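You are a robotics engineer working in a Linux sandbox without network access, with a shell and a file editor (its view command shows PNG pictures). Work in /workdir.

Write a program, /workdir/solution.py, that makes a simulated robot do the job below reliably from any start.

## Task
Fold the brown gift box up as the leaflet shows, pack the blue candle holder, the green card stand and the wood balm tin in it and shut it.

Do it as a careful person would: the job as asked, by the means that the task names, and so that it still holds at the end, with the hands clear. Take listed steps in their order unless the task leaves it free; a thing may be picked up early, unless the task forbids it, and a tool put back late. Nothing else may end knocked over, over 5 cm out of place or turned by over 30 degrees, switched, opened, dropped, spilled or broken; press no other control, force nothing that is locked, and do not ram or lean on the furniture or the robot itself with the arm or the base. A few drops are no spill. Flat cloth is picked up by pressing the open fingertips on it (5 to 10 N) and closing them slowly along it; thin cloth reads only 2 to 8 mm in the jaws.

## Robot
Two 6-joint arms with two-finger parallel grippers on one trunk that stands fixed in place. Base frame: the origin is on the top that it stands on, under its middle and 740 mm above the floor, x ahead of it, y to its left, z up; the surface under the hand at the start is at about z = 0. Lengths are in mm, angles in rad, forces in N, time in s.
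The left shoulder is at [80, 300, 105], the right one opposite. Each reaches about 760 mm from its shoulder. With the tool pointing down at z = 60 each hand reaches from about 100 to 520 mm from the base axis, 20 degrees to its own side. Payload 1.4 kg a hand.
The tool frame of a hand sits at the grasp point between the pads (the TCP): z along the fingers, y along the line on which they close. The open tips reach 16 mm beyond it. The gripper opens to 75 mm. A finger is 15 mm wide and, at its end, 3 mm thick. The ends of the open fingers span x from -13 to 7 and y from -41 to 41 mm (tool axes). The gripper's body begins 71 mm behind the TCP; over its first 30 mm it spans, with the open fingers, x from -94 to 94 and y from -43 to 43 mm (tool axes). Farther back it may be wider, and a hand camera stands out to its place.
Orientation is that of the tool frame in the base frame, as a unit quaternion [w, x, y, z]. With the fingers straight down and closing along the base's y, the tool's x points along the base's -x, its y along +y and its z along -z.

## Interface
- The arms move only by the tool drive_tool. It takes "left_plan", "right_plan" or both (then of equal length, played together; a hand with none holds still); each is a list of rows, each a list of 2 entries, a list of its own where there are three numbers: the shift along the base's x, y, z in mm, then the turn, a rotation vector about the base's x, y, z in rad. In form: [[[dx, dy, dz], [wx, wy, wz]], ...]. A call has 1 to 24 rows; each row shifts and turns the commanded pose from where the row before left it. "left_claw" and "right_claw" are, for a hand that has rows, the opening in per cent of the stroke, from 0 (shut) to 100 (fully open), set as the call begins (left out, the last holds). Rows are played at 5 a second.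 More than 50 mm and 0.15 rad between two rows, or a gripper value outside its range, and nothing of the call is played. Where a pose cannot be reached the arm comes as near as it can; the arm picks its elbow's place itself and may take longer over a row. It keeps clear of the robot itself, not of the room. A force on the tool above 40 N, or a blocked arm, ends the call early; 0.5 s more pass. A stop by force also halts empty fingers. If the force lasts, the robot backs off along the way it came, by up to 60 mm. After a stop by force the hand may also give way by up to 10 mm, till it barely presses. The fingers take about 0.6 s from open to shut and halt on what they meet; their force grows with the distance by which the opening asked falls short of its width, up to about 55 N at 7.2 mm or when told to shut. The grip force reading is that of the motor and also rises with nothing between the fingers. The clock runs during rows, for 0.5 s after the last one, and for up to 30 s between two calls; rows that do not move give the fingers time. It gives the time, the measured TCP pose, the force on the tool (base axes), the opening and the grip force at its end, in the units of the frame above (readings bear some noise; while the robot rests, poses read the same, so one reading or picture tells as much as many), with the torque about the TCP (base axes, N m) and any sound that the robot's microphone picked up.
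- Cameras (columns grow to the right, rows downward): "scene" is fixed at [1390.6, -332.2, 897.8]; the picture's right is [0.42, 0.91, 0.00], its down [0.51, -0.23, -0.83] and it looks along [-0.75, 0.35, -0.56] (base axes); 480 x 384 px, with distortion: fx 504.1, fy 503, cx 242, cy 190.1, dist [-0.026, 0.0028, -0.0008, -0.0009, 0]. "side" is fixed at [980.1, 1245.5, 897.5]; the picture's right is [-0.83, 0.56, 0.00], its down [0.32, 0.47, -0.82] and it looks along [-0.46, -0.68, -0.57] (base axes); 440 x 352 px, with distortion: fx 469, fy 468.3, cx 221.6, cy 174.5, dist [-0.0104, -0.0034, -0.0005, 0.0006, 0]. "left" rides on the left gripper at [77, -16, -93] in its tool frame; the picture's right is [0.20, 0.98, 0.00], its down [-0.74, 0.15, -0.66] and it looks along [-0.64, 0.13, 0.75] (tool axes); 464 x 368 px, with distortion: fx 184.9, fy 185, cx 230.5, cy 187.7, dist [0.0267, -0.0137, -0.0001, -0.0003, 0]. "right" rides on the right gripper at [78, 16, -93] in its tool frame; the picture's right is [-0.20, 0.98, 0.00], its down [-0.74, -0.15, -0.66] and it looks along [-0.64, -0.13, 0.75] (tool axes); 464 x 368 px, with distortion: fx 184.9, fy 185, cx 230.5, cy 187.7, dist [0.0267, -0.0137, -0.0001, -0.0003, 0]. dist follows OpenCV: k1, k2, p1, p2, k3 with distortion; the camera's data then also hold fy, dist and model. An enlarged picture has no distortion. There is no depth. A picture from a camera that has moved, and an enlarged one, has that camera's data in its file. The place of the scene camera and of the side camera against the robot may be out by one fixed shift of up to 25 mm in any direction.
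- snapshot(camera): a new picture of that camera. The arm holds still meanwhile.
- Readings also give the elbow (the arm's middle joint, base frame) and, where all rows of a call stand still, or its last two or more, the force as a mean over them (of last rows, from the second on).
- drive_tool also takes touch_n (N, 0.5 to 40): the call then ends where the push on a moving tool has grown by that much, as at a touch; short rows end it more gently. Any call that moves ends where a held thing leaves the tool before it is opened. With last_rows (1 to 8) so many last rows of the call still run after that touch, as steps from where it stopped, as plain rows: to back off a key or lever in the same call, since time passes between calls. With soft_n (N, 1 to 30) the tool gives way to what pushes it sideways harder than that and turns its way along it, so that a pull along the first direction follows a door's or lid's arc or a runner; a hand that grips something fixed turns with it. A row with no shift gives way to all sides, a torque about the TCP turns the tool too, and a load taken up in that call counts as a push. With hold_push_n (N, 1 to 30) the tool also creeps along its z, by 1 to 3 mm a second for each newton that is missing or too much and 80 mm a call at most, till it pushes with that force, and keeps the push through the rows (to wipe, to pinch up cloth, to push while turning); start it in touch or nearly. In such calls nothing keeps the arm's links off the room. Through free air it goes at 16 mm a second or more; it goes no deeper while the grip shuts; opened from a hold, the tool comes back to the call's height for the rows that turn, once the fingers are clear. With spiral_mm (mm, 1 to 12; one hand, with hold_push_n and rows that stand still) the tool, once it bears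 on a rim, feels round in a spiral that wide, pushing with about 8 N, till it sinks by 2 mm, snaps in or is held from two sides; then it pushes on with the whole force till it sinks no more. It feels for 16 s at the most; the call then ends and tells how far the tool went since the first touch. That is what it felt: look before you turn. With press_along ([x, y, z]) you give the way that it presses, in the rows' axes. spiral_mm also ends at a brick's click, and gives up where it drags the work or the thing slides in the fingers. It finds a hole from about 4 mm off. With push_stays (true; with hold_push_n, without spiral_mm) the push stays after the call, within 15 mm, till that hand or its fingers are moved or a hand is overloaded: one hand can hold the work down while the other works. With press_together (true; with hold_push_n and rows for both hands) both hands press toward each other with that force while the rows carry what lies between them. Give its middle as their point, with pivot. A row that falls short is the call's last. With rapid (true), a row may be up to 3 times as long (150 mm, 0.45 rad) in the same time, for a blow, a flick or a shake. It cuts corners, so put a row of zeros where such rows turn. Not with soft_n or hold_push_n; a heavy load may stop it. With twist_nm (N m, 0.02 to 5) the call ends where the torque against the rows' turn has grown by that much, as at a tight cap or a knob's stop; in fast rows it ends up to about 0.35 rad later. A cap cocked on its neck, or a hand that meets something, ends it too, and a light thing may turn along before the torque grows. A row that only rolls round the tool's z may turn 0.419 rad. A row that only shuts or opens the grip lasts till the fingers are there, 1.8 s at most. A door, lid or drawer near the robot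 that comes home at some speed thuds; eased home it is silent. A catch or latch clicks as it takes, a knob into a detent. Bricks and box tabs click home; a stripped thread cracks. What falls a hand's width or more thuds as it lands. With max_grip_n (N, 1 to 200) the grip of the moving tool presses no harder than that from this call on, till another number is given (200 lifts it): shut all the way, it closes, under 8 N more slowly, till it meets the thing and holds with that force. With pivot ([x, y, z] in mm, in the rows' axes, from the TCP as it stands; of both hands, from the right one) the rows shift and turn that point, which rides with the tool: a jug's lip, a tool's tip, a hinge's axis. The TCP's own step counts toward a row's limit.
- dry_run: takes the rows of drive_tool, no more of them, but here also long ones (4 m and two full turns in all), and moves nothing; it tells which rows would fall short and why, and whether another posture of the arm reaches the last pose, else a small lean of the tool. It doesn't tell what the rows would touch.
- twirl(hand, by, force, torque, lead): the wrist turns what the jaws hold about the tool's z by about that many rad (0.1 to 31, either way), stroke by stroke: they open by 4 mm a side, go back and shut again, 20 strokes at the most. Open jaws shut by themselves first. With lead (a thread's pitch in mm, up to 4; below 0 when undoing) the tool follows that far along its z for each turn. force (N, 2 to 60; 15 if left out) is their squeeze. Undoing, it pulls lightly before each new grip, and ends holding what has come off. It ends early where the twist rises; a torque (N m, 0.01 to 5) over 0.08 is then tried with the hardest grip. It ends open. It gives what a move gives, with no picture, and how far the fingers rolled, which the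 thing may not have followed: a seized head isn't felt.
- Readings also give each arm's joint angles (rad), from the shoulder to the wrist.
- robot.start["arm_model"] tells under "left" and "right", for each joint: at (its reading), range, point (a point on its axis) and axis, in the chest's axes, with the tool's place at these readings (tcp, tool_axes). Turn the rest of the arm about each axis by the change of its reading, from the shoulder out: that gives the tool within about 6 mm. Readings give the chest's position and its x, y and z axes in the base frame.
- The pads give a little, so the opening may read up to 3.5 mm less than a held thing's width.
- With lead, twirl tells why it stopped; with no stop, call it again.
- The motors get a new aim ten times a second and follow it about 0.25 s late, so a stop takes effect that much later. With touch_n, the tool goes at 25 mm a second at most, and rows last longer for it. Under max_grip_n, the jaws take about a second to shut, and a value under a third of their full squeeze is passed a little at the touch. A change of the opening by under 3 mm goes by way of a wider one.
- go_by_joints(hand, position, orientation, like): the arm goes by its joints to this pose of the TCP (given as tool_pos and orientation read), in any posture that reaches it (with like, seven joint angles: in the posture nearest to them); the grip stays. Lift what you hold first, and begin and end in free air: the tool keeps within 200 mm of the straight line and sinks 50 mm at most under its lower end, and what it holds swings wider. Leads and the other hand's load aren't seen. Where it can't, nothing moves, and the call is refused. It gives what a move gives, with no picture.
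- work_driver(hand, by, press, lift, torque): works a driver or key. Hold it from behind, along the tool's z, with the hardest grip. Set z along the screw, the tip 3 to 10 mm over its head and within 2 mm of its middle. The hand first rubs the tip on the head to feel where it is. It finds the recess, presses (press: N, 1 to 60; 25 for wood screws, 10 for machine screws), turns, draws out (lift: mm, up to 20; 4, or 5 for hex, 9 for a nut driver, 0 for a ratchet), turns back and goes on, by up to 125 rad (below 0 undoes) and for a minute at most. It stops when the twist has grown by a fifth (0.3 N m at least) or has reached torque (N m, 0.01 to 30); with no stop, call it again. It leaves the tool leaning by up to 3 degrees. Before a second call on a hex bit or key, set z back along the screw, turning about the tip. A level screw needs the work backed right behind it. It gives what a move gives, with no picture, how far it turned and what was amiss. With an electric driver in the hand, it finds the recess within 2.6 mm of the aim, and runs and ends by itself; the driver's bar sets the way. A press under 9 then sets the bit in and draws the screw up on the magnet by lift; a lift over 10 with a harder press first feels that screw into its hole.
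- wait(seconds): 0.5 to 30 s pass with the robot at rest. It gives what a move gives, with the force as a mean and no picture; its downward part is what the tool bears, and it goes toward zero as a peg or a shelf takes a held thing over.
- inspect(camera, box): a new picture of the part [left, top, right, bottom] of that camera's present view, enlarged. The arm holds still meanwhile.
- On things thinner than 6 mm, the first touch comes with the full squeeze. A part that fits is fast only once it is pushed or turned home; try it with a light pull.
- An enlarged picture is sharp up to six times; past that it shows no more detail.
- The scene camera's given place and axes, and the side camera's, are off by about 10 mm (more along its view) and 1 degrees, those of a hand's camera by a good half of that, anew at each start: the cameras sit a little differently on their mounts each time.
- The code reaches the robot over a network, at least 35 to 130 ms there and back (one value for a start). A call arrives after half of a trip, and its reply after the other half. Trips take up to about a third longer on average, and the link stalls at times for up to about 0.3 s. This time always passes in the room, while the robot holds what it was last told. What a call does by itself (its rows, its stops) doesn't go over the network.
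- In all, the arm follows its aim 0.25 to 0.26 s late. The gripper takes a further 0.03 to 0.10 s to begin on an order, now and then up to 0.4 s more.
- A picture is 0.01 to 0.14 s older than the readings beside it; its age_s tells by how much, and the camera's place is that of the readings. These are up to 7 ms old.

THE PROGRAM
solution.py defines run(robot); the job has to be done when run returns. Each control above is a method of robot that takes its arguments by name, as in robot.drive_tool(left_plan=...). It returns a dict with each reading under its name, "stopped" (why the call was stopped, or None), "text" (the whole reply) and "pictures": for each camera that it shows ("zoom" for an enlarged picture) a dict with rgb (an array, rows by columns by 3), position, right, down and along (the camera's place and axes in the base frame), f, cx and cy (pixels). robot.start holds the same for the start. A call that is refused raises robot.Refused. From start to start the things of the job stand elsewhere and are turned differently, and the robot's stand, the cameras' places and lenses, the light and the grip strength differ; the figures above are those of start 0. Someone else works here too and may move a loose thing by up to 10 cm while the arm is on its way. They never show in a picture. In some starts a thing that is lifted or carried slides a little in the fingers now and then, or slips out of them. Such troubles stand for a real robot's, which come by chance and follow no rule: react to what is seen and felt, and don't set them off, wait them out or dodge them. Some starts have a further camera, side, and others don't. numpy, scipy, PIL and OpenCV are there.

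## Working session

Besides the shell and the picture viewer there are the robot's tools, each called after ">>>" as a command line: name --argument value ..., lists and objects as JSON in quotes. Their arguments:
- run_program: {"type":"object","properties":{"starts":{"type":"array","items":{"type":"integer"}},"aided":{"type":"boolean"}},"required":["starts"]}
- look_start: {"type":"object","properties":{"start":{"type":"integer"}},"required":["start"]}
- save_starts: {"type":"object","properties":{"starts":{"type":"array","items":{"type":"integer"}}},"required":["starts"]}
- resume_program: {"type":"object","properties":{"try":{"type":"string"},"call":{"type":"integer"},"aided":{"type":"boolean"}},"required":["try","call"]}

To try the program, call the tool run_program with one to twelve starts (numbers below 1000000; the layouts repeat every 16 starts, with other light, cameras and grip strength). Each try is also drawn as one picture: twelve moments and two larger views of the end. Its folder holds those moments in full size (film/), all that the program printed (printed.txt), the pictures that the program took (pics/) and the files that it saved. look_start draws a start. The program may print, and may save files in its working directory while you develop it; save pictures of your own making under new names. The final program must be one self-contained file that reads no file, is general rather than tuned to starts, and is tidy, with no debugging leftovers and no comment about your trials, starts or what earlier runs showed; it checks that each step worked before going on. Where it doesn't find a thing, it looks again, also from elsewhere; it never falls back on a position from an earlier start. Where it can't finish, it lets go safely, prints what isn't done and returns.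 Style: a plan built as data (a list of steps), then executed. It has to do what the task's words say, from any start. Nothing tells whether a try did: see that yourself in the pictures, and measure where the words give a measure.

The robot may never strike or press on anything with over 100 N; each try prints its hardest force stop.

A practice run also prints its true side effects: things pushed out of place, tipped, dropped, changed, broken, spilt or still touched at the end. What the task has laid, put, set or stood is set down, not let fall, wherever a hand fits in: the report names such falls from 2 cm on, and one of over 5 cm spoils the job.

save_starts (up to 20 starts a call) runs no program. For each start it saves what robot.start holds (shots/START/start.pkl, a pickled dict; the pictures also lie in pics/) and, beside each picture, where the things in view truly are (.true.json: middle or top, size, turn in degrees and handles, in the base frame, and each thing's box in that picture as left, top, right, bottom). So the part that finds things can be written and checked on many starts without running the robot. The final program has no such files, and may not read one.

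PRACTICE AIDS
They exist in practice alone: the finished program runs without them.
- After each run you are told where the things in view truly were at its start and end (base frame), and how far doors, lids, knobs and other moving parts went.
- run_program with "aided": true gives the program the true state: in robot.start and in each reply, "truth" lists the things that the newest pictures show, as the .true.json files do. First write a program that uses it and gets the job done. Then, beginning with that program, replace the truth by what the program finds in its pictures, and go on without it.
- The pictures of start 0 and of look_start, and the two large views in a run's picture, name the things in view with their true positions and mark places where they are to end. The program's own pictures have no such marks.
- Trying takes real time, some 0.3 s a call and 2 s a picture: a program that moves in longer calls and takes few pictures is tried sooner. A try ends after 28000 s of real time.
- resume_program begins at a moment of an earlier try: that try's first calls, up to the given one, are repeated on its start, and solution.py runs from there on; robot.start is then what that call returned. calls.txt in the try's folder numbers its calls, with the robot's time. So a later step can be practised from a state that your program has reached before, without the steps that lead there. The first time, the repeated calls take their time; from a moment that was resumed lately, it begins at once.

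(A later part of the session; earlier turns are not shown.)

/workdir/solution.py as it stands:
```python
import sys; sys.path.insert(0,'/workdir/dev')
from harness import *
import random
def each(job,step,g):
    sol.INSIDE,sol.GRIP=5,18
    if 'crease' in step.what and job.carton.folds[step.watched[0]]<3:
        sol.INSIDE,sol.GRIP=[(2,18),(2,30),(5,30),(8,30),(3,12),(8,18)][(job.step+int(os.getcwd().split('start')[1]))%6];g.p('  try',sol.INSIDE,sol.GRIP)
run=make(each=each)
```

```bash
cd /workdir; ./o 064 | cut -c1-150 | sed -n 1,140p
```

```text
== runs/064_start12
shares 92 94 95 99 98 100 99 98 78 100 94 99 90 91 91 88 85 94 98 96 100 100 98 95
gauge [-5.9  1.3  0.5]
0 find the blank n83 t104 c8 | 295 246 20 
  try 2 30
1 crease the first side n101 t132 c0 | 292 252 21 s-=26
1 crease the first side n119 t160 c0 | 294 241 21 s-=70
2 turn the front to the  n136 t190 c0 | 375 324 -103 
  try 8 30
3 crease the second side n154 t216 c0 | 366 324 -101 s+=21
3 crease the second side n172 t245 c0 | 366 324 -101 s+=40
3 crease the second side n190 t274 c0 | 374 321 -101 s+=69
4 stand the first side u n208 t306 c0 | 389 314 -106 
4 stand the first side u n223 t332 c0 | 403 306 -110 s-=71
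5 stand the second side  n260 t392 c1 | 362 330 -101 s+=79
5 stand the second side  n275 t416 c0 | 357 332 -99 s+=81
6 turn the second back e n290 t441 c0 | 353 334 -98 be+=82
7 turn the second front  n327 t504 c1 | 377 325 -105 fe+=82
8 turn the first back ea n342 t528 c0 | 377 325 -104 be-=85
9 turn the first front e n361 t564 c0 | 376 325 -104 fe-=84
  > roll the front wall over the ears: the left hand missed the double wall
10 roll the front wall ov n422 t653 c1 | 379 344 -104 be+=71 be-=74 front=63 fe+=102 fe-=106 s+=66 s-=58 top=88
  !! 461 roll_front:1008 stopped in row 1 (left hand): the force on the tool passed its limit at 46 N (the readings are from after the 
  > roll the front wall over the ears: stopped in row 1 (left hand): the force on the tool passed its limit at 46 N (the rea
10 roll the front wall ov n478 t742 c1 | 377 361 -104 be+=64 be-=66 fe-=101 s+=82 s-=72
6 turn the second back e n512 t796 c1 | 379 319 -98 be+=86
8 turn the first back ea n527 t820 c0 | 380 321 -97 be-=89
  !! 567 roll_front:1008 stopped in row 1 (left hand): the force on the tool passed its limit at 44 N (the readings are from after the 
  > roll the front wall over the ears: stopped in row 1 (left hand): the force on the tool passed its limit at 44 N (the rea
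10 roll the front wall ov n584 t902 c1 | 374 339 -96 
LEFT UNDONE roll the front wall over the ears
real 979 cpu 16
== runs/064_start13
shares 91 83 83 95 87 77 93 83 91 99 77 99 97 90 100 75 95 94 89 85 85 89 95 91
gauge [-6.9  0.4  0.1]
0 find the blank n83 t105 c8 | 447 231 -7 
  try 5 30
  !! 92 crease:798 stopped in row 1 (left hand): the held thing left the tool; the commanded pose is now the measured one
1 crease the first side n102 t135 c0 | 446 239 -6 s-=24
1 crease the first side n120 t163 c0 | 446 240 -6 s-=43
1 crease the first side n138 t191 c0 | 444 232 -6 s-=70
2 turn the front to the  n155 t219 c0 | 379 326 -103 
  try 3 12
3 crease the second side n173 t244 c0 | 382 325 -103 s+=12
3 crease the second side n191 t273 c0 | 379 325 -103 s+=34
3 crease the second side n209 t303 c0 | 389 321 -103 s+=68
4 stand the first side u n227 t336 c0 | 406 313 -108 s-=73
4 stand the first side u n264 t395 c1 | 390 317 -109 s-=75
5 stand the second side  n279 t417 c0 | 379 324 -105 s+=79
5 stand the second side  n294 t441 c0 | 373 327 -103 s+=81
6 turn the second back e n309 t466 c0 | 374 328 -103 be+=83
7 turn the second front  n324 t491 c0 | 375 328 -103 fe+=83
8 turn the first back ea n339 t515 c0 | 375 328 -103 be-=84
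9 turn the first front e n358 t552 c0 | 376 329 -103 fe-=84
10 roll the front wall ov n419 t644 c1 | 385 344 -105 be+=66 be-=69 front=89 fe+=90 fe-=90 inner=89 s+=89 s-=89 top=90
  !! 420 sweep_ear:947 pin:866 right hand : row 19 (row 19: the arm would meet the other arm; s
  > square the second back ear: right hand out of reach
  !! 421 let_go:876 let_go:659 left hand : row 1 (row 1: the arm would meet the other arm; shor
12 square the second back n435 t669 c0 | 385 344 -105 
12 square the second back n449 t700 c0 | 386 345 -105 be+=91
13 square the first back  n460 t722 c0 | 384 346 -104 be-=92
14 turn the lid to the le n479 t750 c0 | 245 228 -145 
  try 3 12
15 crease the first wing n497 t778 c0 | 246 226 -145 w+=11
15 crease the first wing n515 t805 c0 | 245 227 -145 w+=34
15 crease the first wing n533 t835 c0 | 249 219 -145 w+=70
  try 8 18
16 crease the second wing n551 t864 c0 | 248 218 -145 w-=18
16 crease the second wing n569 t891 c0 | 248 219 -145 w-=36
16 crease the second wing n587 t919 c0 | 239 223 -144 w-=70
  try 2 18
  !! 596 crease:798 stopped in row 2 (left hand): the held thing left the tool; the commanded pose is now the measured one
17 crease the flap n606 t947 c0 | 239 223 -144 flap=24 w+=68
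17 crease the flap n624 t976 c0 | 239 224 -145 flap=43
17 crease the flap n642 t1005 c0 | 243 231 -145 flap=67 w+=61
18 raise the back wall n658 t1032 c0 | 323 215 -171 lid=23 w-=68
18 raise the back wall n674 t1061 c0 | 318 213 -171 lid=27 w-=61
18 raise the back wall n690 t1090 c0 | 317 213 -171 lid=29
LEFT UNDONE raise the back wall
real 1133 cpu 18
== runs/064_start3
shares 92 91 95 97 99 100 99 96 77 93 91 96 86 90 81 81 85 91 93 95 100 99 99 89
gauge [-5.4  0.3 -0.1]
0 find the blank n83 t109 c8 | 282 260 6 
  try 3 12
1 crease the first side n101 t137 c0 | 282 256 5 s-=10
  !! 110 crease:798 stopped in row 1 (left hand): the held thing left the tool; the commanded pose is now the measured one
1 crease the first side n120 t167 c0 | 282 259 5 s-=33
1 crease the first side n138 t196 c0 | 280 248 5 s-=70
2 turn the front to the  n155 t228 c0 | 378 323 -101 
  try 2 18
3 crease the second side n171 t251 c0 | 382 321 -100 s+=6
3 crease the second side n189 t281 c0 | 376 322 -101 s+=29
3 crease the second side n207 t312 c0 | 384 317 -100 s+=69
4 stand the first side u n225 t345 c0 | 390 316 -101 
4 stand the first side u n240 t372 c0 | 400 312 -104 s-=73
5 stand the second side  n277 t435 c1 | 367 323 -104 s+=79
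5 stand the second side  n292 t461 c0 | 366 324 -104 s+=82
6 turn the second back e n307 t486 c0 | 368 324 -104 be+=83
7 turn the second front  n322 t512 c0 | 373 321 -105 fe+=83
8 turn the first back ea n337 t538 c0 | 372 322 -105 be-=84
9 turn the first front e n356 t576 c0 | 372 322 -105 fe-=84
  !! 395 roll_front:1008 stopped in row 2 (left hand): the force on the tool passed its limit at 41 N (the readings are from after the 
  > roll the front wall over the ears: stopped in row 2 (left hand): the force on the tool passed its limit at 41 N (the rea
10 roll the front wall ov n412 t663 c1 | 379 344 -106 be+=68 be-=70 front=61 fe+=86 inner=4 s+=69 s-=68 top=31
6 turn the second back e n430 t697 c0 | 383 335 -102 be+=87 s+=82
  !! 470 roll_front:1008 stopped in row 1 (left hand): the force on the tool passed its limit at 40 N (the readings are from after the 
  > roll the front wall over the ears: stopped in row 1 (left hand): the force on the tool passed its limit at 40 N (the rea
10 roll the front wall ov n487 t784 c1 | 384 345 -104 be-=66 inner=13 s-=73 top=42
8 turn the first back ea n505 t819 c0 | 383 345 -104 be-=89
  !! 544 roll_front:1008 stopped in row 2 (left hand): the held thing left the tool; the commanded pose is now the measured one
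10 roll the front wall ov n567 t914 c1 | 380 347 -104 be-=86 front=89 fe+=90 fe-=90 inner=88 s+=89 s-=89 top=91
14 turn the lid to the le n583 t937 c0 | 243 229 -144 
  try 2 18
15 crease the first wing n601 t967 c0 | 244 227 -144 flap=2 w+=20
15 crease the first wing n619 t997 c0 | 244 227 -144 w+=39
15 crease the first wing n637 t1026 c0 | 247 221 -144 w+=68
  try 2 30
  !! 642 crease:790 stopped in row 3 (left hand): the force on the tool passed its limit at 40 N (the readings are from after the 
  > crease the second wing: stopped in row 3 (left hand): the force on the tool passed its limit at 40 N (the readings are f
16 crease the second wing n660 t1057 c0 | 247 215 -145 
  try 2 30
  !! 665 crease:790 stopped in row 3 (left hand): the force on the tool passed its limit at 40 N (the readings are from after the 
  > crease the second wing: stopped in row 3 (left hand): the force on the tool passed its limit at 40 N (the readings are f
16 crease the second wing n683 t1087 c0 | 247 204 -147 
  try 2 30
  !! 704 crease:790 stopped in row 3 (left hand): the force on the tool passed its limit at 40 N (the readings are from after the 
  > crease the second wing: stopped in row 3 (left hand): the force on the tool passed its limit at 40 N (the readings are f
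16 crease the second wing n722 t1140 c0 | 245 220 -148 
  try 2 30
  !! 727 crease:790 stopped in row 3 (left hand): the force on the tool passed its limit at 40 N (the readings are from after the 
  > crease the second wing: stopped in row 3 (left hand): the force on the tool passed its limit at 40 N (the readings are f
16 crease the second wing n745 t1171 c0 | 235 229 -131 be+=86 w+=67
  try 2 30
  !! 766 crease:790 stopped in row 3 (left hand): the force on the tool passed its limit at 40 N (the readings are from after the 
  > crease the second wing: stopped in row 3 (left hand): the force on the tool passed its limit at 40 N (the readings are f
16 crease the second wing n784 t1225 c1 | 261 148 -89 t15 back=2 flap=-1
  try 2 30
  !! 804 crease:789 stopped in row 4 (left hand): the force on the tool passed its limit at 42 N (the readings are from after the 
  > crease the second wing: stopped in row 4 (left hand): the force on the tool passed its limit at 42 N (the readings are f
```

```bash
cd /workdir && for d in runs/064* runs/063*; do echo $d $(stat -c '%y' $d/sol_used.py $d/out.txt $d/film.png | cut -c12-19); done; ./o 064 | cut -c1-130 | sed -n '141,260p' | grep -v "try\|  >"
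```

```text
runs/064_start12 20:30:26 20:46:45 00:00:00
runs/064_start13 20:30:26 20:49:19 00:00:00
runs/064_start3 20:30:23 21:35:20 00:00:00
runs/064_start5 20:30:43 20:48:44 00:00:00
runs/064_start8 20:30:26 20:46:35 00:00:00
runs/063_start12 19:51:24 20:01:44 00:00:00
runs/063_start3 19:51:25 20:09:32 00:00:00
runs/063_start5 19:51:25 19:57:03 00:00:00
runs/063_start8 19:51:25 20:02:42 00:00:00
16 crease the second wing n822 t1281 c1 | 567 233 -7 t10 back=0 w-=-2
16 crease the second wing n839 t1304 c1 | 659 105 -34 t20 back=-2 lid=-2
16 crease the second wing n856 t1327 c1 | 641 139 -8 t81 
LEFT UNDONE crease the second wing
real 3897 cpu 21
== runs/064_start5
shares 92 98 96 93 97 99 93 98 91 93 84 97 93 91 100 93 93 95 98 98 100 99 96 97
gauge [-3.1 -0.7 -0.4]
0 find the blank n83 t105 c7 | 338 247 23 
  !! 92 crease:798 stopped in row 1 (left hand): the held thing left the tool; the commanded pose is now the measured one
1 crease the first side n102 t134 c0 | 337 248 23 s-=28
1 crease the first side n120 t162 c0 | 337 248 23 s-=44
1 crease the first side n138 t190 c0 | 340 240 23 s-=69
2 turn the front to the  n155 t220 c0 | 376 327 -103 
  !! 164 crease:798 stopped in row 2 (left hand): the held thing left the tool; the commanded pose is now the measured one
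3 crease the second side n174 t248 c0 | 367 330 -104 s+=25
3 crease the second side n192 t277 c0 | 367 328 -104 s+=41
3 crease the second side n210 t307 c0 | 375 326 -104 s+=73
4 stand the first side u n228 t340 c0 | 390 318 -109 s-=74
4 stand the first side u n265 t399 c1 | 384 318 -109 s-=77
5 stand the second side  n280 t421 c0 | 374 324 -105 s+=80
5 stand the second side  n295 t446 c0 | 366 329 -103 
6 turn the second back e n310 t471 c0 | 364 332 -102 be+=82 s+=82
7 turn the second front  n325 t496 c0 | 369 331 -104 fe+=83
8 turn the first back ea n340 t520 c0 | 368 331 -104 be-=85
9 turn the first front e n359 t557 c0 | 369 331 -104 fe-=84
10 roll the front wall ov n420 t648 c1 | 375 347 -107 be+=65 be-=67 front=89 fe+=90 fe-=90 inner=89 s+=89 s-=89 top=90
12 square the second back n450 t698 c0 | 369 329 -104 be+=90
13 square the first back  n461 t719 c0 | 366 331 -103 be-=93
14 turn the lid to the le n480 t748 c0 | 243 230 -145 
15 crease the first wing n498 t777 c0 | 239 233 -144 w+=25
15 crease the first wing n516 t806 c0 | 239 233 -144 w+=43
15 crease the first wing n534 t835 c0 | 242 227 -144 w+=68
16 crease the second wing n552 t863 c0 | 239 228 -146 w-=18
16 crease the second wing n570 t891 c0 | 239 227 -146 w-=38
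16 crease the second wing n588 t919 c0 | 229 233 -146 w-=70
  !! 597 crease:798 stopped in row 2 (left hand): the held thing left the tool; the commanded pose is now the measured one
17 crease the flap n607 t950 c0 | 224 229 -146 flap=24 w-=60
17 crease the flap n625 t982 c0 | 228 229 -146 flap=45
  !! 631 crease:791 stopped in row 7 (left hand): the force on the tool passed its limit at 40 N (the readings are from after the 
17 crease the flap n649 t1017 c0 | 221 210 -145 flap=55
18 raise the back wall n665 t1046 c0 | 318 216 -172 lid=23 w-=68
18 raise the back wall n681 t1075 c0 | 312 215 -172 lid=27 w-=61
18 raise the back wall n697 t1103 c0 | 315 215 -170 lid=29 w-=64
LEFT UNDONE raise the back wall
real 1081 cpu 17
== runs/064_start8
shares 88 80 84 94 91 79 94 97 89 91 76 95 98 86 99 80 89 90 83 80 84 84 89 89
gauge [-3.8  5.9  0.7]
0 find the blank n83 t108 c8 | 462 274 21 
  !! 92 crease:798 stopped in row 2 (left hand): the held thing left the tool; the commanded pose is now the measured one
1 crease the first side n102 t139 c0 | 459 282 21 s-=26
1 crease the first side n120 t169 c0 | 459 282 21 s-=44
1 crease the first side n138 t198 c0 | 461 272 21 s-=70
2 turn the front to the  n155 t228 c0 | 373 319 -103 
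3 crease the second side n173 t255 c0 | 370 319 -103 s+=7
3 crease the second side n191 t284 c0 | 366 319 -103 s+=31
3 crease the second side n209 t314 c0 | 379 313 -103 s+=71
4 stand the first side u n227 t348 c0 | 393 307 -107 s-=74
4 stand the first side u n264 t410 c1 | 387 311 -109 
5 stand the second side  n279 t432 c0 | 377 317 -105 s+=79
5 stand the second side  n294 t458 c0 | 370 321 -103 s+=81
6 turn the second back e n309 t484 c0 | 368 324 -102 be+=82
7 turn the second front  n324 t510 c0 | 372 322 -103 fe+=83
8 turn the first back ea n339 t535 c0 | 372 322 -103 be-=85
9 turn the first front e n358 t573 c0 | 371 323 -103 fe-=84 s-=75
  !! 397 roll_front:1008 stopped in row 2 (left hand): the held thing left the tool; the commanded pose is now the measured one
  !! 399 roll_front:1008 stopped in row 1 (left hand): the held thing left the tool; the commanded pose is now the measured one
10 roll the front wall ov n421 t669 c1 | 354 336 -105 back=-2 be+=65 be-=68 front=54 inner=71 top=32
6 turn the second back e n455 t722 c0 | 379 308 -96 back=0 be+=86
8 turn the first back ea n470 t746 c0 | 378 309 -97 be-=89
  !! 511 roll_front:1010 drive_tabs:1021 stopped in row 2 (left hand): the force on the tool passed its limit at 46 N (the reading
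10 roll the front wall ov n528 t836 c1 | 373 313 -96 top=21
  !! 567 roll_front:1008 stopped in row 1 (left hand): the force on the tool passed its limit at 43 N (the readings are from after
10 roll the front wall ov n584 t929 c1 | 365 312 -94 be+=83
LEFT UNDONE roll the front wall over the ears
real 969 cpu 15
```

View /workdir/runs/064_start3/film.png

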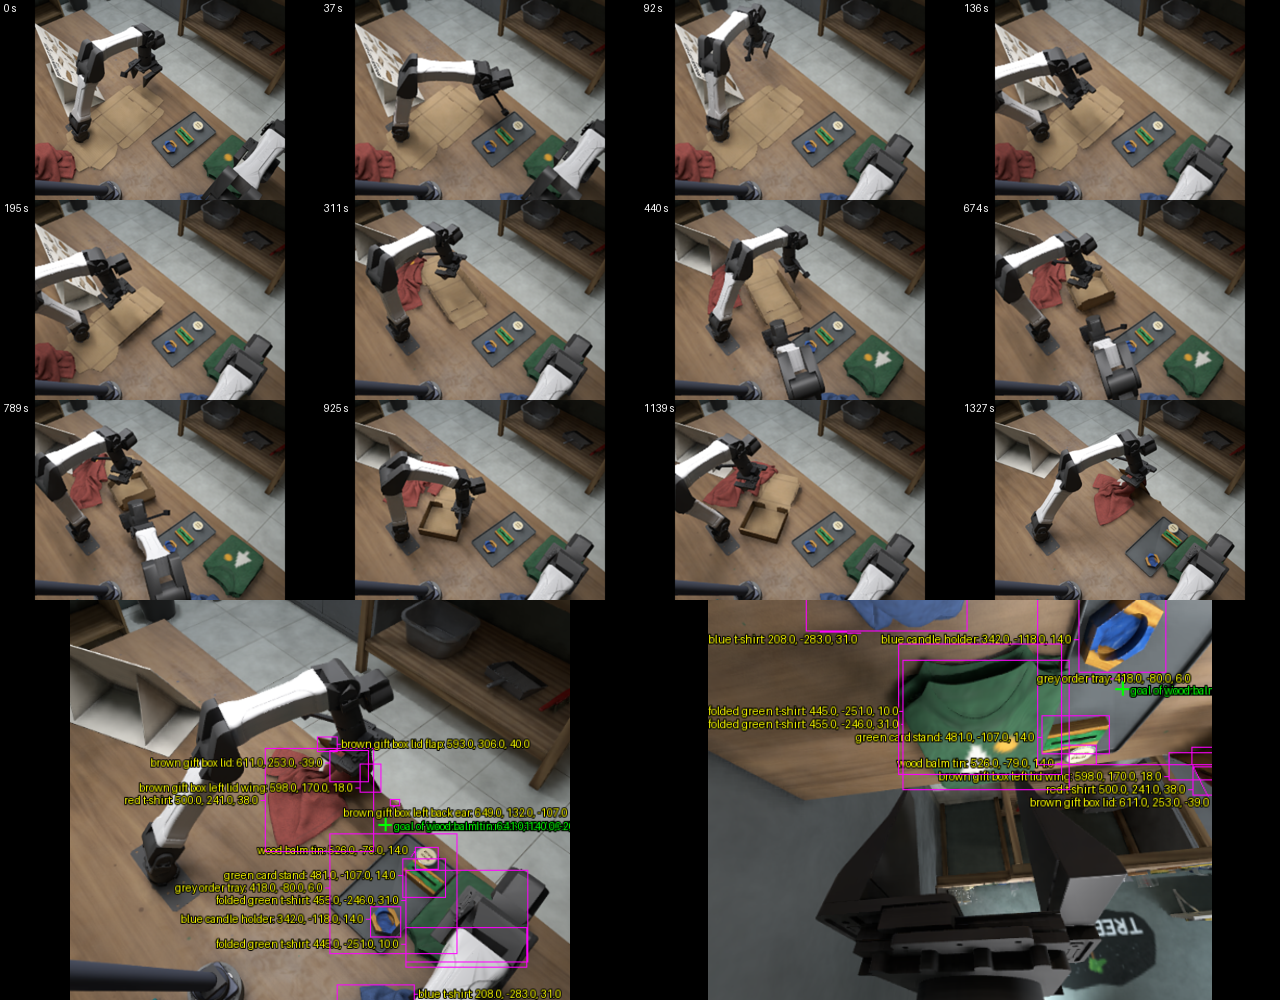

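```bash
cd /workdir; ./t 064_start5 211 228; ./t 064_start5 266 280; ./t 064_start5 650 665; ./t 064_start3 638 645
```

```text
211 311 press_side:897 :866 R 2 3 -2 F 0 0 1 o0 | 375 326 -104 
212 313 press_side:897 :867 R 2 1 2 F 2 -1 1 o0 | 375 326 -104 
213 317 press_side:897 :868 R 4 -1 -7 F 6 -1 11 o0 | 375 326 -104 
214 318 press_side:898 L 1 1 -1 F -1 2 1 o0 | 375 326 -104 
215 320 press_side:899 L 2 -1 0 F 1 0 1 o0 | 375 326 -104 
216 323 press_side:900 L 5 -17 -4 F -0 -4 2 o0 | 375 326 -104 s-=130
217 324 press_side:903 L 7 -20 -4 F -0 -2 4 o0 | 376 326 -104 
218 325 press_side:903 L 9 -25 -7 F -0 -4 6 o0 | 376 326 -104 
219 326 press_side:903 L 11 -30 -9 F -1 -2 5 o0 | 376 326 -104 s-=125
220 327 press_side:903 L 12 -32 -9 F -2 -4 4 o0 | 376 326 -105 
221 331 press_side:904 L 2 -0 -1 F 0 -0 -1 o0 | 390 318 -109 s-=74
266 401 press_side:898 L -3 -1 3 F 1 -4 -2 o0 | 384 318 -109 
267 402 press_side:899 L -2 -3 -1 F -1 2 1 o0 | 384 318 -109 
268 405 press_side:900 L -4 10 -6 F 1 1 4 o0 | 384 318 -109 s+=136
269 406 press_side:903 L -4 13 -5 F 2 2 8 o0 | 384 318 -109 
270 407 press_side:903 L -7 18 -7 F 1 4 9 o0 | 384 318 -109 be+=-4 fe+=-4 s+=138
271 408 press_side:903 L -7 20 -8 F 2 2 11 o0 | 384 318 -109 
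272 409 press_side:903 L -8 22 -10 F 1 2 12 o0 | 384 318 -109 be+=-6 fe+=-5
273 413 press_side:904 L -1 -1 1 F 2 -3 -1 o0 | 374 324 -105 be+=-1 fe+=-1 s+=80
650 1021 raise_back:1050 :1041 L 1 -1 -1 F 3 0 -1 o34 | 221 210 -145 
651 1022 raise_back:1050 :1042 L 1 -2 1 F 0 0 0 o34 | 221 210 -145 
652 1024 raise_back:1050 :1043 L 2 1 2 F -4 -0 1 o2 | 219 210 -145 w-=71
653 1026 raise_back:1051 :830 L 7 -3 4 F 4 -3 2 o2 | 233 219 -176 
654 1030 raise_back:1052 L 1 -0 -0 F -0 -0 2 o2 | 205 215 -174 t11 back=11 lid=67 w-=70
655 1033 raise_back:1053 L 2 -0 -1 F 2 0 -0 o2 | 234 223 -176 t5 back=1 lid=29
656 1035 raise_back:1055 :830 L 1 0 0 F -3 -2 0 o2 | 319 219 -171 t5 
657 1036 raise_back:1056 L 2 -0 -1 F -2 -0 0 o28 | 318 216 -172 back=-1 lid=23
658 1037 raise_back:1057 L -1 -0 -2 F -2 -1 1 o28 | 318 216 -172 
638 1029 crease:786 L 2 -0 1 F 0 -1 2 o50 | 247 221 -144 
639 1031 crease:787 L 1 0 2 F 0 -0 2 o50 | 247 221 -144 
640 1032 crease:788 :642 L 1 -0 -0 F 0 1 0 o50 | 247 221 -144 
641 1034 crease:789 L 3 -0 -2 F -1 -3 25 o50 | 247 221 -144 
642 1036 crease:790 L 8 2 2 F 2 -0 12 o14 | 247 215 -145 flap=1 w-=-2 stopped in row 3 (left hand): the force on the tool passed its limit at 40 N (the readings
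643 1037 let_go:876 :659 L -1 -1 -3 F 2 -0 -0 o4 | 247 215 -145 
644 1038 let_go:876 :660 L -1 -1 -4 F 0 0 -2 o26 | 247 215 -145 
645 1039 let_go:876 :661 L -2 -0 -4 F 1 0 -1 o26 | 247 215 -144 
```

```bash
cd /workdir && ls shots/3/pics runs/064_start3/film && python3 - <<'E'
import json,glob,cv2,numpy as np
for s in range(20):
    for f in glob.glob(f'shots/{s}/pics/*.true.json'):
        d=json.load(open(f)); d=d if isinstance(d,list) else d.get('things',d)
        for t in d:
            if 'red' in t['name']: print(s,f[-20:],str(t)[:420]);break
        else: continue
        break
fs=sorted(glob.glob('runs/064_start3/film/*.png'))
im=[cv2.imread(f) for f in fs]
print([i.shape for i in im][:2],fs)
H,W=im[0].shape[:2]
a=[cv2.resize(im[k][int(.55*H):,:int(.45*W)],None,fx=3,fy=3,interpolation=cv2.INTER_CUBIC) for k in (0,4)]
cv2.imwrite('pics/m0.png',np.hstack(a))
E
```

```text
runs/064_start3/film:
00_0s.png
01_37s.png
02_92s.png
03_136s.png
04_195s.png
05_311s.png
06_440s.png
07_674s.png
08_789s.png
09_925s.png
10_1139s.png
11_1327s.png

shots/3/pics:
000_left.json
000_left.png
000_left.true.json
000_right.json
000_right.png
000_right.true.json
000_scene.json
000_scene.png
000_scene.true.json
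000_side.json
000_side.png
000_side.true.json
[(400, 640, 3), (400, 640, 3)] ['runs/064_start3/film/00_0s.png', 'runs/064_start3/film/01_37s.png', 'runs/064_start3/film/02_92s.png', 'runs/064_start3/film/03_136s.png', 'runs/064_start3/film/04_195s.png', 'runs/064_start3/film/05_311s.png', 'runs/064_start3/film/06_440s.png', 'runs/064_start3/film/07_674s.png', 'runs/064_start3/film/08_789s.png', 'runs/064_start3/film/09_925s.png', 'runs/064_start3/film/10_1139s.png', 'runs/064_start3/film/11_1327s.png']
```

View /workdir/pics/m0.png

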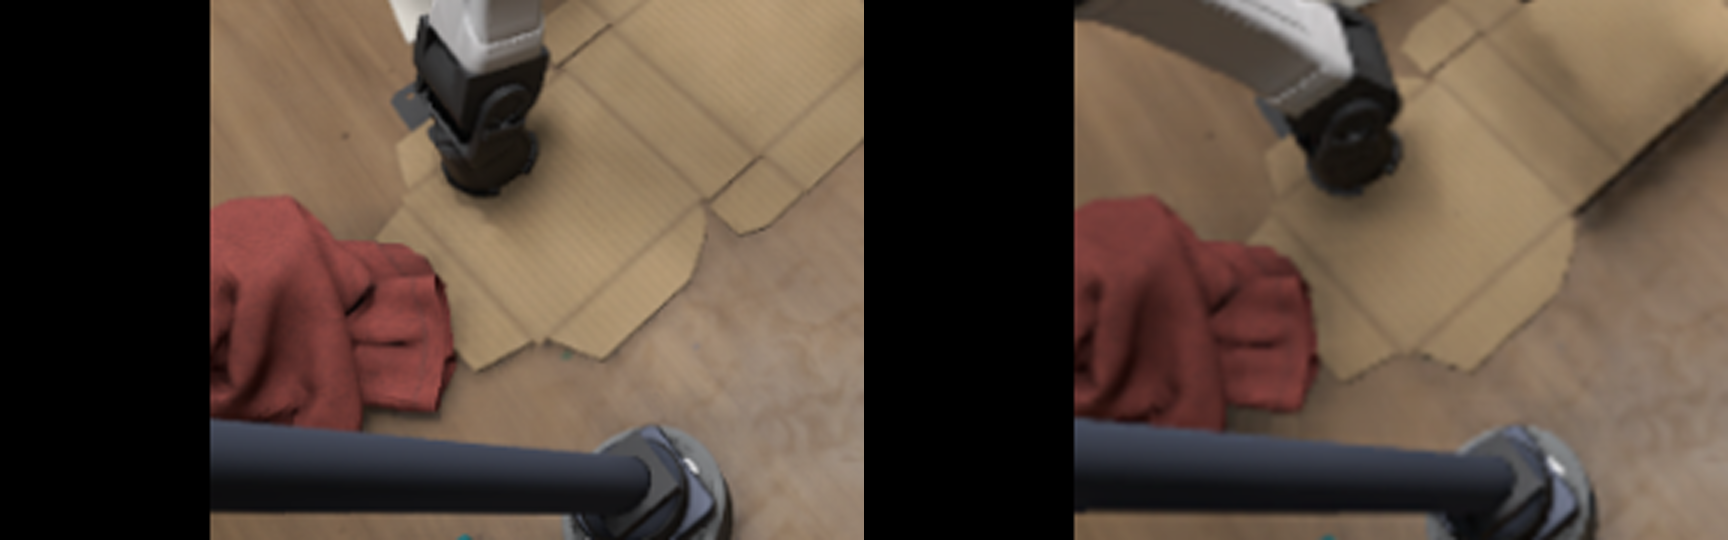

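```bash
cd /workdir && awk '/def press_side/,/def (turn|sweep)_ear/' runs/063_start5/sol_used.py; for s in 5 8 12 3; do grep press_side runs/063_start$s/trace.txt | grep -v " R \|look" | sed 's/press_side//' | cut -c1-120 | awk '{print}' | grep "s[-+]=" | head -9; echo; done; awk '/def press_side/,/def (turn|sweep)_ear/' runs/037_start5/solution.py | head -5; sed -n 1,40p runs/037_start5/solution.py
```

```text
    def press_side(self, name):
        """Presses a side far over with the fingertips, so that it springs back to upright."""
        hands, crease = self.hands, self.carton.crease(name, 0) @ shift(y=-25 * PANELS[name][2][1])

        def on(angle, roll):
            return tips(crease @ turn(Y, -angle) @ shift(42, 0, -CARD / 2) @ turn(Y, angle), 90, 0, 3, roll)

        def push(angle):
            return crease[:3, :3] @ [-np.interp(angle, (60, 110, 160), (0, 3, 4)), 0,
                                     -np.interp(angle, (90, 130, 140, 160), (0, 4, 10, 21))]

        roll, = self.easiest([(90,), (-90,)], lambda r: [on(60, r), on(160, r)])
        start = min(55, self.carton.folds[name] - 20)
        self.pin(-40)
        hands.swing(LEFT, shift(z=45) @ on(start, roll), 0)
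        hands.move(LEFT, on(start, roll))
        hands.move(LEFT, *[(on(a, roll), push(a)) for a in [*stages(start, 130, 8), *stages(130, 160, 4)]])
        hands.move(LEFT, *[(on(a, roll), push(a) / 2) for a in stages(160, 75, 8)], shift(z=30) @ on(70, roll))
        self.carton.folds[name] = 85

    def turn_ear(self, name):
207 326 :877 L -1 -13 5 F -2 -2 5 o0 | 374 324 -104 be-=-10 fe-=-10 s-=140 stopped in row 18 (left hand): the force on t
228 364 :877 L -1 -5 0 F -3 -6 36 o0 | 412 298 -113 be-=-16 fe-=-15 s-=146
229 367 :878 L -1 -1 -3 F 0 1 -2 o0 | 412 298 -113 be-=-6 fe-=-6 s-=82
238 382 :877 L 3 -1 -4 F 3 4 34 o0 | 411 298 -113 be+=-15 fe+=-15 s+=145
239 385 :878 L 2 0 0 F 0 -4 -1 o0 | 411 298 -112 be+=-5 fe+=-5 s+=80
248 404 :877 L 3 -4 -3 F 3 4 33 o0 | 411 298 -112 be+=-21 fe+=-20 s+=147
249 407 :878 L -0 0 1 F 0 2 0 o0 | 411 298 -112 be+=-8 fe+=-8 s+=84

207 337 :877 L 1 -6 3 F 3 -4 34 o0 | 362 321 -103 be-=-13 fe-=-13 s-=145
208 340 :878 L 0 -1 2 F 0 -0 -1 o0 | 362 321 -103 be-=-5 fe-=-4 s-=79
217 360 :877 L 0 -4 3 F 3 -4 31 o0 | 362 321 -103 be-=-18 fe-=-18 s-=146
218 363 :878 L -1 -0 3 F 0 -1 -0 o0 | 362 321 -103 be-=-7 fe-=-7 s-=83
227 378 :877 L -0 -4 1 F -1 4 34 o0 | 362 322 -103 be+=-16 fe+=-16 s+=146
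228 381 :878 L -1 -0 4 F 1 -3 -1 o0 | 362 322 -103 be+=-6 fe+=-6 s+=80
237 399 :877 L 1 -6 0 F -1 2 31 o0 | 361 322 -102 be+=-22 fe+=-22 s+=148
238 402 :878 L -1 -1 5 F 0 -2 -1 o0 | 361 322 -102 be+=-9 fe+=-8 s+=84

207 323 :877 L 1 -13 -2 F 2 -4 28 o0 | 372 326 -103 be-=-12 fe-=-12 s-=143
208 326 :878 L -1 -0 -1 F 1 0 -0 o0 | 372 326 -103 be-=-1 fe-=-1 s-=79
217 344 :877 L -1 -9 -0 F 2 -5 31 o0 | 372 326 -103 be-=-14 fe-=-14 s-=145
218 348 :878 L -1 -1 -2 F 0 1 -1 o0 | 372 326 -103 be-=-4 fe-=-4 s-=82
227 362 :877 L 0 3 -4 F 0 6 32 o0 | 371 327 -102 be+=-16 fe+=-16 s+=145
228 365 :878 L 0 -0 1 F 0 -3 -1 o0 | 370 327 -102 be+=-5 fe+=-4 s+=80
237 382 :877 L 1 -2 -2 F -2 4 35 o0 | 370 328 -102 be+=-20 fe+=-20 s+=147
238 385 :878 L 1 0 0 F 1 -2 -2 o0 | 370 328 -102 be+=-7 fe+=-7 s+=83

199 320 :877 L -0 -11 -1 F 4 -4 36 o0 | 366 318 -104 be-=-14 fe-=-14 s-=144
200 323 :878 L -1 -2 -2 F 0 1 -1 o0 | 366 318 -104 be-=-4 fe-=-4 s-=80
209 342 :877 L -3 -11 4 F 0 -0 6 o0 | 366 318 -104 be-=-16 fe-=-16 s-=142 stopped in row 18 (left hand): the force on th
230 382 :877 L 1 3 -5 F -1 4 30 o0 | 392 309 -101 be+=-15 fe+=-14 s+=145
231 385 :878 L 0 0 1 F 1 -4 -1 o0 | 392 309 -101 be+=-4 fe+=-4 s+=81
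240 403 :877 L 3 -2 -2 F -2 4 33 o0 | 392 309 -101 be+=-20 fe+=-20 s+=147
241 406 :878 L 1 -0 1 F 1 -4 -2 o0 | 392 309 -101 be+=-8 fe+=-8 s+=84

import sys; sys.path.insert(0,'/workdir/dev')
from aid import *
def run(robot):
    J=Aid(robot);H=J.hands
    H.swing(RIGHT,J.prong(220,0,80),claw=40);H.move(RIGHT,J.prong(150,0,8));H.move(RIGHT,J.prong(150,0,3),force=(0,0,-18),pace=4);J.note('pin',RIGHT)
    for name,last in(('side-',165),('side+',153)):
        J.look();crease=J.carton.crease(name,0);crease=crease@shift(y=25*np.sign(crease[:3,1]@J.carton.frame[:3,0]))
        def on(a,l=90,s=41,r=None): return tips(crease@turn(Y,-a)@shift(s,0,-CARD/2)@turn(Y,a),l,0,3,r or roll)
        roll,=J.pick(LEFT,[(90,),(-90,)],lambda r:[on(a,r=r) for a in(60,160)])
        def push(h,F): return crease[:3,:3]@[-h,0,-F]
        H.swing(LEFT,shift(z=40)@on(45),claw=0);H.move(LEFT,on(45))
        H.move(LEFT,*[(on(a),push(3*min(1,(a-60)/50),max(0,a-90)/10)) for a in stages(60,130,8)],pace=8);J.note('130')
        for a,F in((140,10),(147,15),(153,18),(159,20),(165,22)):
            if a<=last: H.move(LEFT,(on(a),push(3,F)),pace=4);J.note(str(a))
        H.move(LEFT,*[(on(a),push(2*(a-90)/60,0)) for a in stages(150,80,10)],pace=10);H.move(LEFT,shift(z=30)@on(70));J.note('off')
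    J.zoom(cams=('scene',))
    J.g.save()
```

```bash
cd /workdir && f(){ ./t 064_start$1 $2 $3 | sed 's/roll_front//;s/stopped in row/STOP/;s/(left hand).*//' | cut -d' ' -f1,3-; echo; }; f 5 381 407; f 12 383 404; f 8 384 403; f 3 382 396
```

```text
381 :984 L -1 -1 0 F -0 1 1 o0 | 375 342 -106 t1 
382 :985 L -1 -0 -5 F -4 -0 26 o0 | 375 342 -106 front=5
383 :986 R -0 1 1 F 5 0 -1 o0 | 375 342 -106 front=88 fe+=89 fe-=89 inner=6 top=8
384 :987 R 1 1 -1 F 7 -0 5 o0 | 375 342 -106 front=94 fe+=123 fe-=110 inner=12 s+=80 s-=76 top=33
385 :991 L 0 1 -4 F -1 -0 -1 o0 | 375 342 -106 
386 :992 L 1 1 1 F -2 2 1 o75 | 375 342 -106 
387 :993 L 1 1 2 F -0 0 0 o75 | 375 342 -106 fe-=108 s-=74
388 :994 L -16 -1 -4 F -5 -2 12 o74 | 375 342 -106 be+=57 be-=63 front=91 fe+=107 fe-=97 s+=91 s-=82 top=42
389 :995 R -0 2 -2 F -1 1 0 o0 | 375 342 -106 front=88 fe-=89 inner=5 top=26
390 :996 R 5 1 -8 F 12 -0 9 o0 | 375 342 -106 front=91 fe-=99 inner=22 top=57
391 :997 R -3 2 4 F 1 0 8 o0 | 375 342 -106 be+=55 inner=43 top=53
392 :998 L -2 -2 -3 F -0 -1 -1 o75 | 375 343 -106 be+=64 be-=67 fe+=90 fe-=96 s+=88 s-=85 top=59
393 :1001 L -0 0 0 F 0 -3 0 o48 | 375 343 -106 front=88 fe-=92 s-=87 top=71
394 :1002 L 1 0 -1 F -0 3 1 o48 | 375 343 -106 
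395 :1003 L 1 1 -1 F 1 0 3 o48 | 375 343 -106 top=76
396 :1004 L 2 1 -2 F 0 1 4 o36 | 375 341 -107 fe-=89 s-=89 top=86
397 :1005 R -2 1 1 F -3 0 -0 o0 | 372 340 -105 inner=40
398 :1008 L 1 0 -1 F 1 -1 5 o31 | 372 340 -105 front=91 fe+=92 fe-=92 s+=90 top=93
399 :1008 L 0 -1 -2 F 1 -2 2 o28 | 373 341 -106 fe+=91 fe-=91 inner=47 top=96
400 :1010 :1021 L 1 -3 1 F 2 -0 7 o32 | 372 339 -106 inner=54
401 :1010 :1022 L -3 -2 2 F -3 4 5 o8 | 376 349 -107 t1 inner=107 top=73
402 :1010 :1023 L -3 -3 2 F -1 2 6 o8 | 375 349 -107 t1 
403 :1010 :1024 L -3 -4 -2 F -2 -2 28 o8 | 375 349 -107 t1 
404 :1010 :1025 L -3 -3 2 F -1 0 4 o8 | 375 348 -107 t1 
405 :1010 :1026 L -3 -3 3 F -1 2 0 o25 | 375 347 -107 inner=104
406 :1010 :1027 L -1 1 -1 F -1 1 -1 o25 | 375 347 -107 
407 :1010 :1028 L 0 1 1 F 0 4 0 o0 | 375 347 -107 

383 :984 L -1 -2 1 F 0 1 1 o0 | 382 336 -105 t1 
384 :985 L -1 1 -5 F -4 1 27 o0 | 382 337 -105 front=4
385 :986 R 1 0 1 F 6 -1 -1 o0 | 382 337 -105 front=87 fe+=89 fe-=89 inner=6 s+=80 top=8
386 :987 R 2 0 -4 F 8 -1 4 o0 | 382 337 -105 front=98 fe+=143 fe-=118 inner=12 s+=78 s-=70 top=26
387 :991 L -0 -1 -2 F 1 -1 -0 o0 | 383 339 -105 fe+=136 fe-=116 inner=10 s+=76 top=23
388 :992 L 2 -1 -0 F 1 0 -1 o75 | 383 340 -105 fe+=131 fe-=114 s+=74 s-=67
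389 :993 L 1 -1 2 F -1 1 1 o75 | 383 340 -105 
390 :994 L -6 1 -7 F -4 2 12 o74 | 383 340 -105 be+=76 be-=76 s-=69
391 :995 R 1 1 -5 F -3 0 -1 o0 | 383 340 -105 be+=73 be-=73 front=91 fe+=93 fe-=94 inner=4 top=13
392 :996 R 3 -0 -5 F 9 -1 8 o0 | 383 341 -105 front=104 fe+=152 fe-=142 inner=9 s+=72 top=29
393 :997 R -6 0 9 F 3 -1 9 o0 | 385 348 -105 front=107 fe+=150 fe-=148 s+=67 s-=66 top=39
394 :998 L -1 -1 -2 F 0 -0 -1 o75 | 385 348 -105 fe+=148 fe-=146 s-=64
395 :1001 L -1 0 1 F -0 1 -0 o48 | 385 348 -105 fe+=145 fe-=142 s+=63 s-=62
396 :1002 L -0 -1 -0 F 0 4 -0 o48 | 385 348 -105 
397 :1003 L -4 1 3 F -1 2 13 o48 | 385 348 -105 front=111 fe+=162 fe-=161 inner=2 s+=61 top=82
398 :1004 L -9 -0 2 F -2 -0 10 o36 | 385 348 -105 fe+=171 fe-=171 s+=59 s-=58 top=103
399 :1005 R -2 1 1 F -4 1 0 o0 | 379 342 -102 inner=5 top=100
400 :1008 L -7 -1 2 F -2 -0 4 o32 | 378 337 -102 top=105
401 :1008 L -6 -1 1 F -1 1 7 o27 | 378 334 -102 inner=7 top=113
402 :1010 :1021 L -3 -3 10 F -1 1 23 o33 | 377 331 -103 front=106 inner=3 s+=63 top=124
403 :1010 :1022 L -3 -5 12 F 3 0 25 o19 | 378 336 -104 front=88 fe+=166 fe-=164 inner=-8 top=154
404 :1010 :1023 L -2 -5 12 F 3 0 25 o19 | 378 336 -104 

384 :991 L 0 1 -1 F 2 -3 0 o0 | 379 337 -104 s-=73
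385 :992 L 1 -0 -1 F -2 3 0 o75 | 379 337 -104 fe+=125
386 :993 L 2 -1 1 F -0 1 1 o75 | 379 337 -104 s+=78
387 :994 L -0 -3 0 F -3 -1 23 o73 | 379 337 -104 be+=77 be-=83 fe+=140 fe-=106 s+=84 top=35
388 :995 R -1 1 -3 F -3 -0 2 o0 | 379 337 -105 be+=56 be-=64 front=89 fe+=108 fe-=91 inner=8 s+=92 s-=80 top=24
389 :996 R 2 1 -5 F 6 -2 7 o0 | 380 339 -106 front=91 fe-=96 inner=48 top=32
390 :997 R -5 2 7 F 5 0 9 o0 | 380 339 -106 inner=64
391 :998 L -1 -1 -1 F 1 0 -1 o75 | 380 339 -105 be+=64 be-=67 inner=69
392 :1001 L -2 1 1 F 1 0 0 o48 | 380 339 -105 front=90 fe+=90 fe-=92 inner=78 s+=86 s-=82 top=35
393 :1002 L 1 -1 0 F -1 3 -0 o48 | 380 339 -105 
394 :1003 L -1 2 -0 F 0 2 7 o48 | 380 339 -105 inner=87
395 :1004 L -1 1 0 F -0 2 7 o36 | 381 336 -107 inner=93
396 :1005 R -1 1 -0 F -3 -0 -0 o0 | 378 335 -105 fe-=90 s+=84
397 :1008 L 0 0 5 F -1 1 1 o30 | 378 335 -105 fe-=91 inner=102 s-=84 top=31 STOP 2 
398 :1008 L -1 -0 0 F -1 2 7 o32 R -1 -0 -0 F -3 0 1 o0 | 377 335 -105 inner=105
399 :1008 L -2 -1 2 F -0 1 1 o29 | 377 336 -104 fe-=90 inner=111 STOP 1 
400 :1008 L -1 -1 0 F -1 -1 4 o28 R -1 0 -1 F -2 -0 1 o0 | 377 337 -104 
401 :1010 :1021 L 2 -2 4 F 0 0 7 o32 | 376 332 -105 inner=115 s+=86 s-=86 top=35
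402 :1010 :1022 L 2 -1 -0 F 0 -2 1 o8 | 377 336 -104 inner=124 top=55
403 :1010 :1023 L 2 -1 -0 F -1 -0 -1 o8 | 377 336 -104 inner=122 s+=88 s-=88 top=57

382 :991 L 1 0 -2 F 1 -1 -1 o0 | 376 332 -106 fe+=136 s+=78 s-=71
383 :992 L 1 -1 -0 F 1 -2 -1 o75 | 376 333 -106 fe+=132 s+=76
384 :993 L 1 -1 2 F 0 0 2 o75 | 376 333 -106 inner=12 s-=69
385 :994 L -7 -1 -6 F -3 2 13 o74 | 376 333 -106 be+=76 be-=77 s-=70
386 :995 R 1 1 -5 F -3 0 0 o0 | 376 332 -106 be+=68 be-=70 front=91 fe+=94 fe-=95 inner=6 top=17
387 :996 R 2 0 -6 F 5 -1 7 o0 | 376 333 -106 front=102 fe+=148 fe-=136 inner=12 s+=73 s-=69 top=42
388 :997 R -5 1 7 F 4 -1 10 o0 | 376 335 -106 front=104 fe-=146 s+=69 top=52
389 :998 L -1 -2 -2 F -0 0 -1 o75 | 376 335 -106 fe+=146
390 :1001 L -1 -1 -0 F 1 -3 -1 o48 | 376 335 -106 
391 :1002 L -0 -2 -1 F 0 3 1 o48 | 376 335 -106 
392 :1003 L -1 -3 8 F 4 3 29 o47 | 376 335 -106 fe+=149 fe-=149 inner=10 s-=70 top=54
393 :1004 L -3 -4 11 F 3 6 37 o36 | 376 335 -106 top=56
394 :1005 R -1 1 -0 F -3 1 0 o0 | 376 335 -106 fe+=150 fe-=150
395 :1008 L -7 -2 23 F 2 1 16 o31 | 376 335 -106 top=58 STOP 2 
396 let_go:876 :659 L 0 -0 -4 F 1 -2 5 o31 | 376 335 -106 fe+=148 fe-=148
```

```bash
cd /workdir && f(){ ./t 064_start$1 $2 $3 | sed 's/roll_front//;s/stopped in row/STOP/;s/(left hand).*//' | cut -d' ' -f1,3- | grep "=\|heard"; echo; }; f 5 360 380; f 5 408 412; f 8 404 412; f 13 383 412; f 3 528 560
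```

```text
364 :981 :960 L -1 -0 -2 F -1 3 1 o2 | 369 333 -105 s+=90
367 :981 :962 L -2 1 -0 F 1 -3 -2 o2 | 370 334 -104 t4 s+=87
369 :981 :964 L -3 2 -2 F -3 2 -0 o2 | 374 339 -106 t1 front=5 inner=2 s+=89 top=2
371 :981 :965 L -1 0 -2 F -1 2 -0 o34 | 374 339 -106 t1 front=3 s+=82

409 :1010 :1031 L -1 1 -3 F 0 4 20 o0 | 375 347 -107 inner=95 top=84 heard: click, click
410 :1010 :1031 L -1 1 -5 F -0 1 25 o0 | 375 347 -107 inner=89 top=90

406 :1010 :1026 L 1 -1 -1 F -1 1 -1 o23 | 376 330 -104 inner=116 top=46
408 :1010 :1028 L 3 -0 -0 F 0 2 0 o8 | 352 345 -104 t1 back=-2 inner=121 top=58

383 :987 R 1 -0 -4 F 6 -0 5 o0 | 385 340 -105 front=95 fe+=129 fe-=111 inner=14 s+=79 top=35
384 :991 L -0 0 -1 F -2 3 0 o0 | 385 340 -105 s-=73
385 :992 L 2 -0 -1 F -2 3 1 o75 | 385 340 -105 fe+=126
386 :993 L 2 -1 1 F -1 1 1 o75 | 385 340 -105 s+=78
387 :994 L -1 -3 0 F -4 -2 24 o73 | 385 340 -105 be+=77 be-=80 fe+=139 fe-=108 s+=83 top=38
388 :995 R -1 2 -3 F -2 1 1 o0 | 385 339 -105 be+=62 be-=61 front=89 fe+=111 fe-=93 inner=7 s+=92 s-=75 top=27
389 :996 R 4 0 -5 F 14 -2 11 o0 | 387 341 -106 front=91 fe-=112 inner=14 s-=77 top=57
390 :997 R -6 1 10 F 5 -1 12 o0 | 387 348 -105 be+=59 be-=67 inner=18 s-=82 top=63
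391 :998 L 1 -1 -1 F 0 -1 -2 o74 | 387 348 -105 be+=65 be-=69 fe+=107 top=66
392 :1001 L -0 1 -0 F 1 -1 -2 o48 | 387 348 -105 fe+=90 s-=84 top=68
394 :1003 L -0 0 3 F 2 4 19 o48 | 387 348 -105 front=90 fe-=106 inner=31 s+=89 s-=92 top=78
395 :1004 L -2 -1 6 F 2 4 24 o36 | 387 348 -105 inner=35
396 :1005 R -1 1 0 F -3 0 0 o0 | 387 347 -105 fe-=102 inner=42 top=75
397 :1008 L -5 -1 1 F -0 -0 5 o31 | 387 347 -105 fe-=92 inner=44 s-=89 top=90
398 :1008 L -2 -1 0 F 0 -1 4 o28 | 386 345 -105 fe-=90 inner=51 top=93
399 :1010 :1021 L 0 -2 0 F -0 1 4 o30 | 384 341 -105 inner=59 top=96
400 :1010 :1022 L -1 -1 0 F -1 -2 0 o8 | 386 345 -105 inner=108 top=73
404 :1010 :1026 L -2 -2 1 F 0 -0 1 o24 | 385 344 -105 inner=106
408 :1010 :1031 L 0 -0 -3 F -0 3 21 o0 | 385 344 -105 inner=95 top=84 heard: click, click
409 :1010 :1031 L 1 -1 -5 F -1 2 25 o0 | 385 344 -105 inner=89 top=90

529 :986 R -2 -1 5 F 4 1 -1 o0 | 380 344 -104 front=68
530 :987 R 1 -1 -5 F 4 0 2 o0 | 380 343 -104 front=83 fe+=88 fe-=99 inner=18 top=56
533 :993 L 1 -1 1 F -0 1 2 o75 | 380 343 -104 s-=76
534 :994 L 1 2 1 F -1 -1 24 o72 | 380 344 -104 be-=86 fe-=88 s-=82
535 :995 R 0 -0 -4 F -4 0 0 o0 | 380 344 -104 front=75 inner=15 top=46
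536 :996 R 2 -1 -6 F 3 -1 5 o0 | 380 344 -104 front=88 fe+=94 fe-=98 inner=22 top=61
537 :997 R -5 1 5 F 5 -0 9 o0 | 380 344 -104 front=91 fe+=98 fe-=101 inner=32 s+=84 s-=84
539 :1001 L -1 0 0 F 2 -4 -2 o48 | 380 344 -104 top=64
540 :1002 L 1 -1 -1 F -1 4 0 o48 | 380 343 -104 s-=86
541 :1003 L 0 1 -2 F -0 1 4 o48 | 380 343 -104 front=89 fe+=92 fe-=92 s+=88 s-=88 top=85
542 :1004 L 2 0 -2 F 0 1 5 o36 | 380 342 -105 fe+=90 fe-=90 top=95
543 :1005 R -1 -0 1 F -3 1 0 o0 | 379 341 -104 inner=30
544 :1008 L 1 -0 -0 F 1 2 1 o32 | 379 342 -104 front=90 fe+=92 fe-=92 inner=36 s+=90 s-=90 top=98 STOP 2 
546 :1008 L -0 -1 -1 F -0 4 5 o27 | 379 342 -104 inner=46
547 :1010 :1021 L 2 -2 -0 F -2 2 3 o32 | 378 340 -105 fe+=90 fe-=90 inner=57
548 :1010 :1022 L -2 -1 0 F -1 1 1 o8 | 380 348 -104 t1 inner=108 s+=88 s-=88 top=72
550 :1010 :1024 L -2 -2 -3 F -0 -1 26 o8 | 380 348 -104 t1 back=-1
552 :1010 :1026 L -2 -1 0 F -1 -2 -0 o24 | 380 347 -104 inner=105 top=74
556 :1010 :1031 L 0 1 -3 F -1 2 20 o0 | 380 347 -104 inner=94 top=86 heard: click, click
557 :1010 :1031 L 0 -0 -5 F 0 1 26 o0 | 380 347 -104 inner=89 top=91
```

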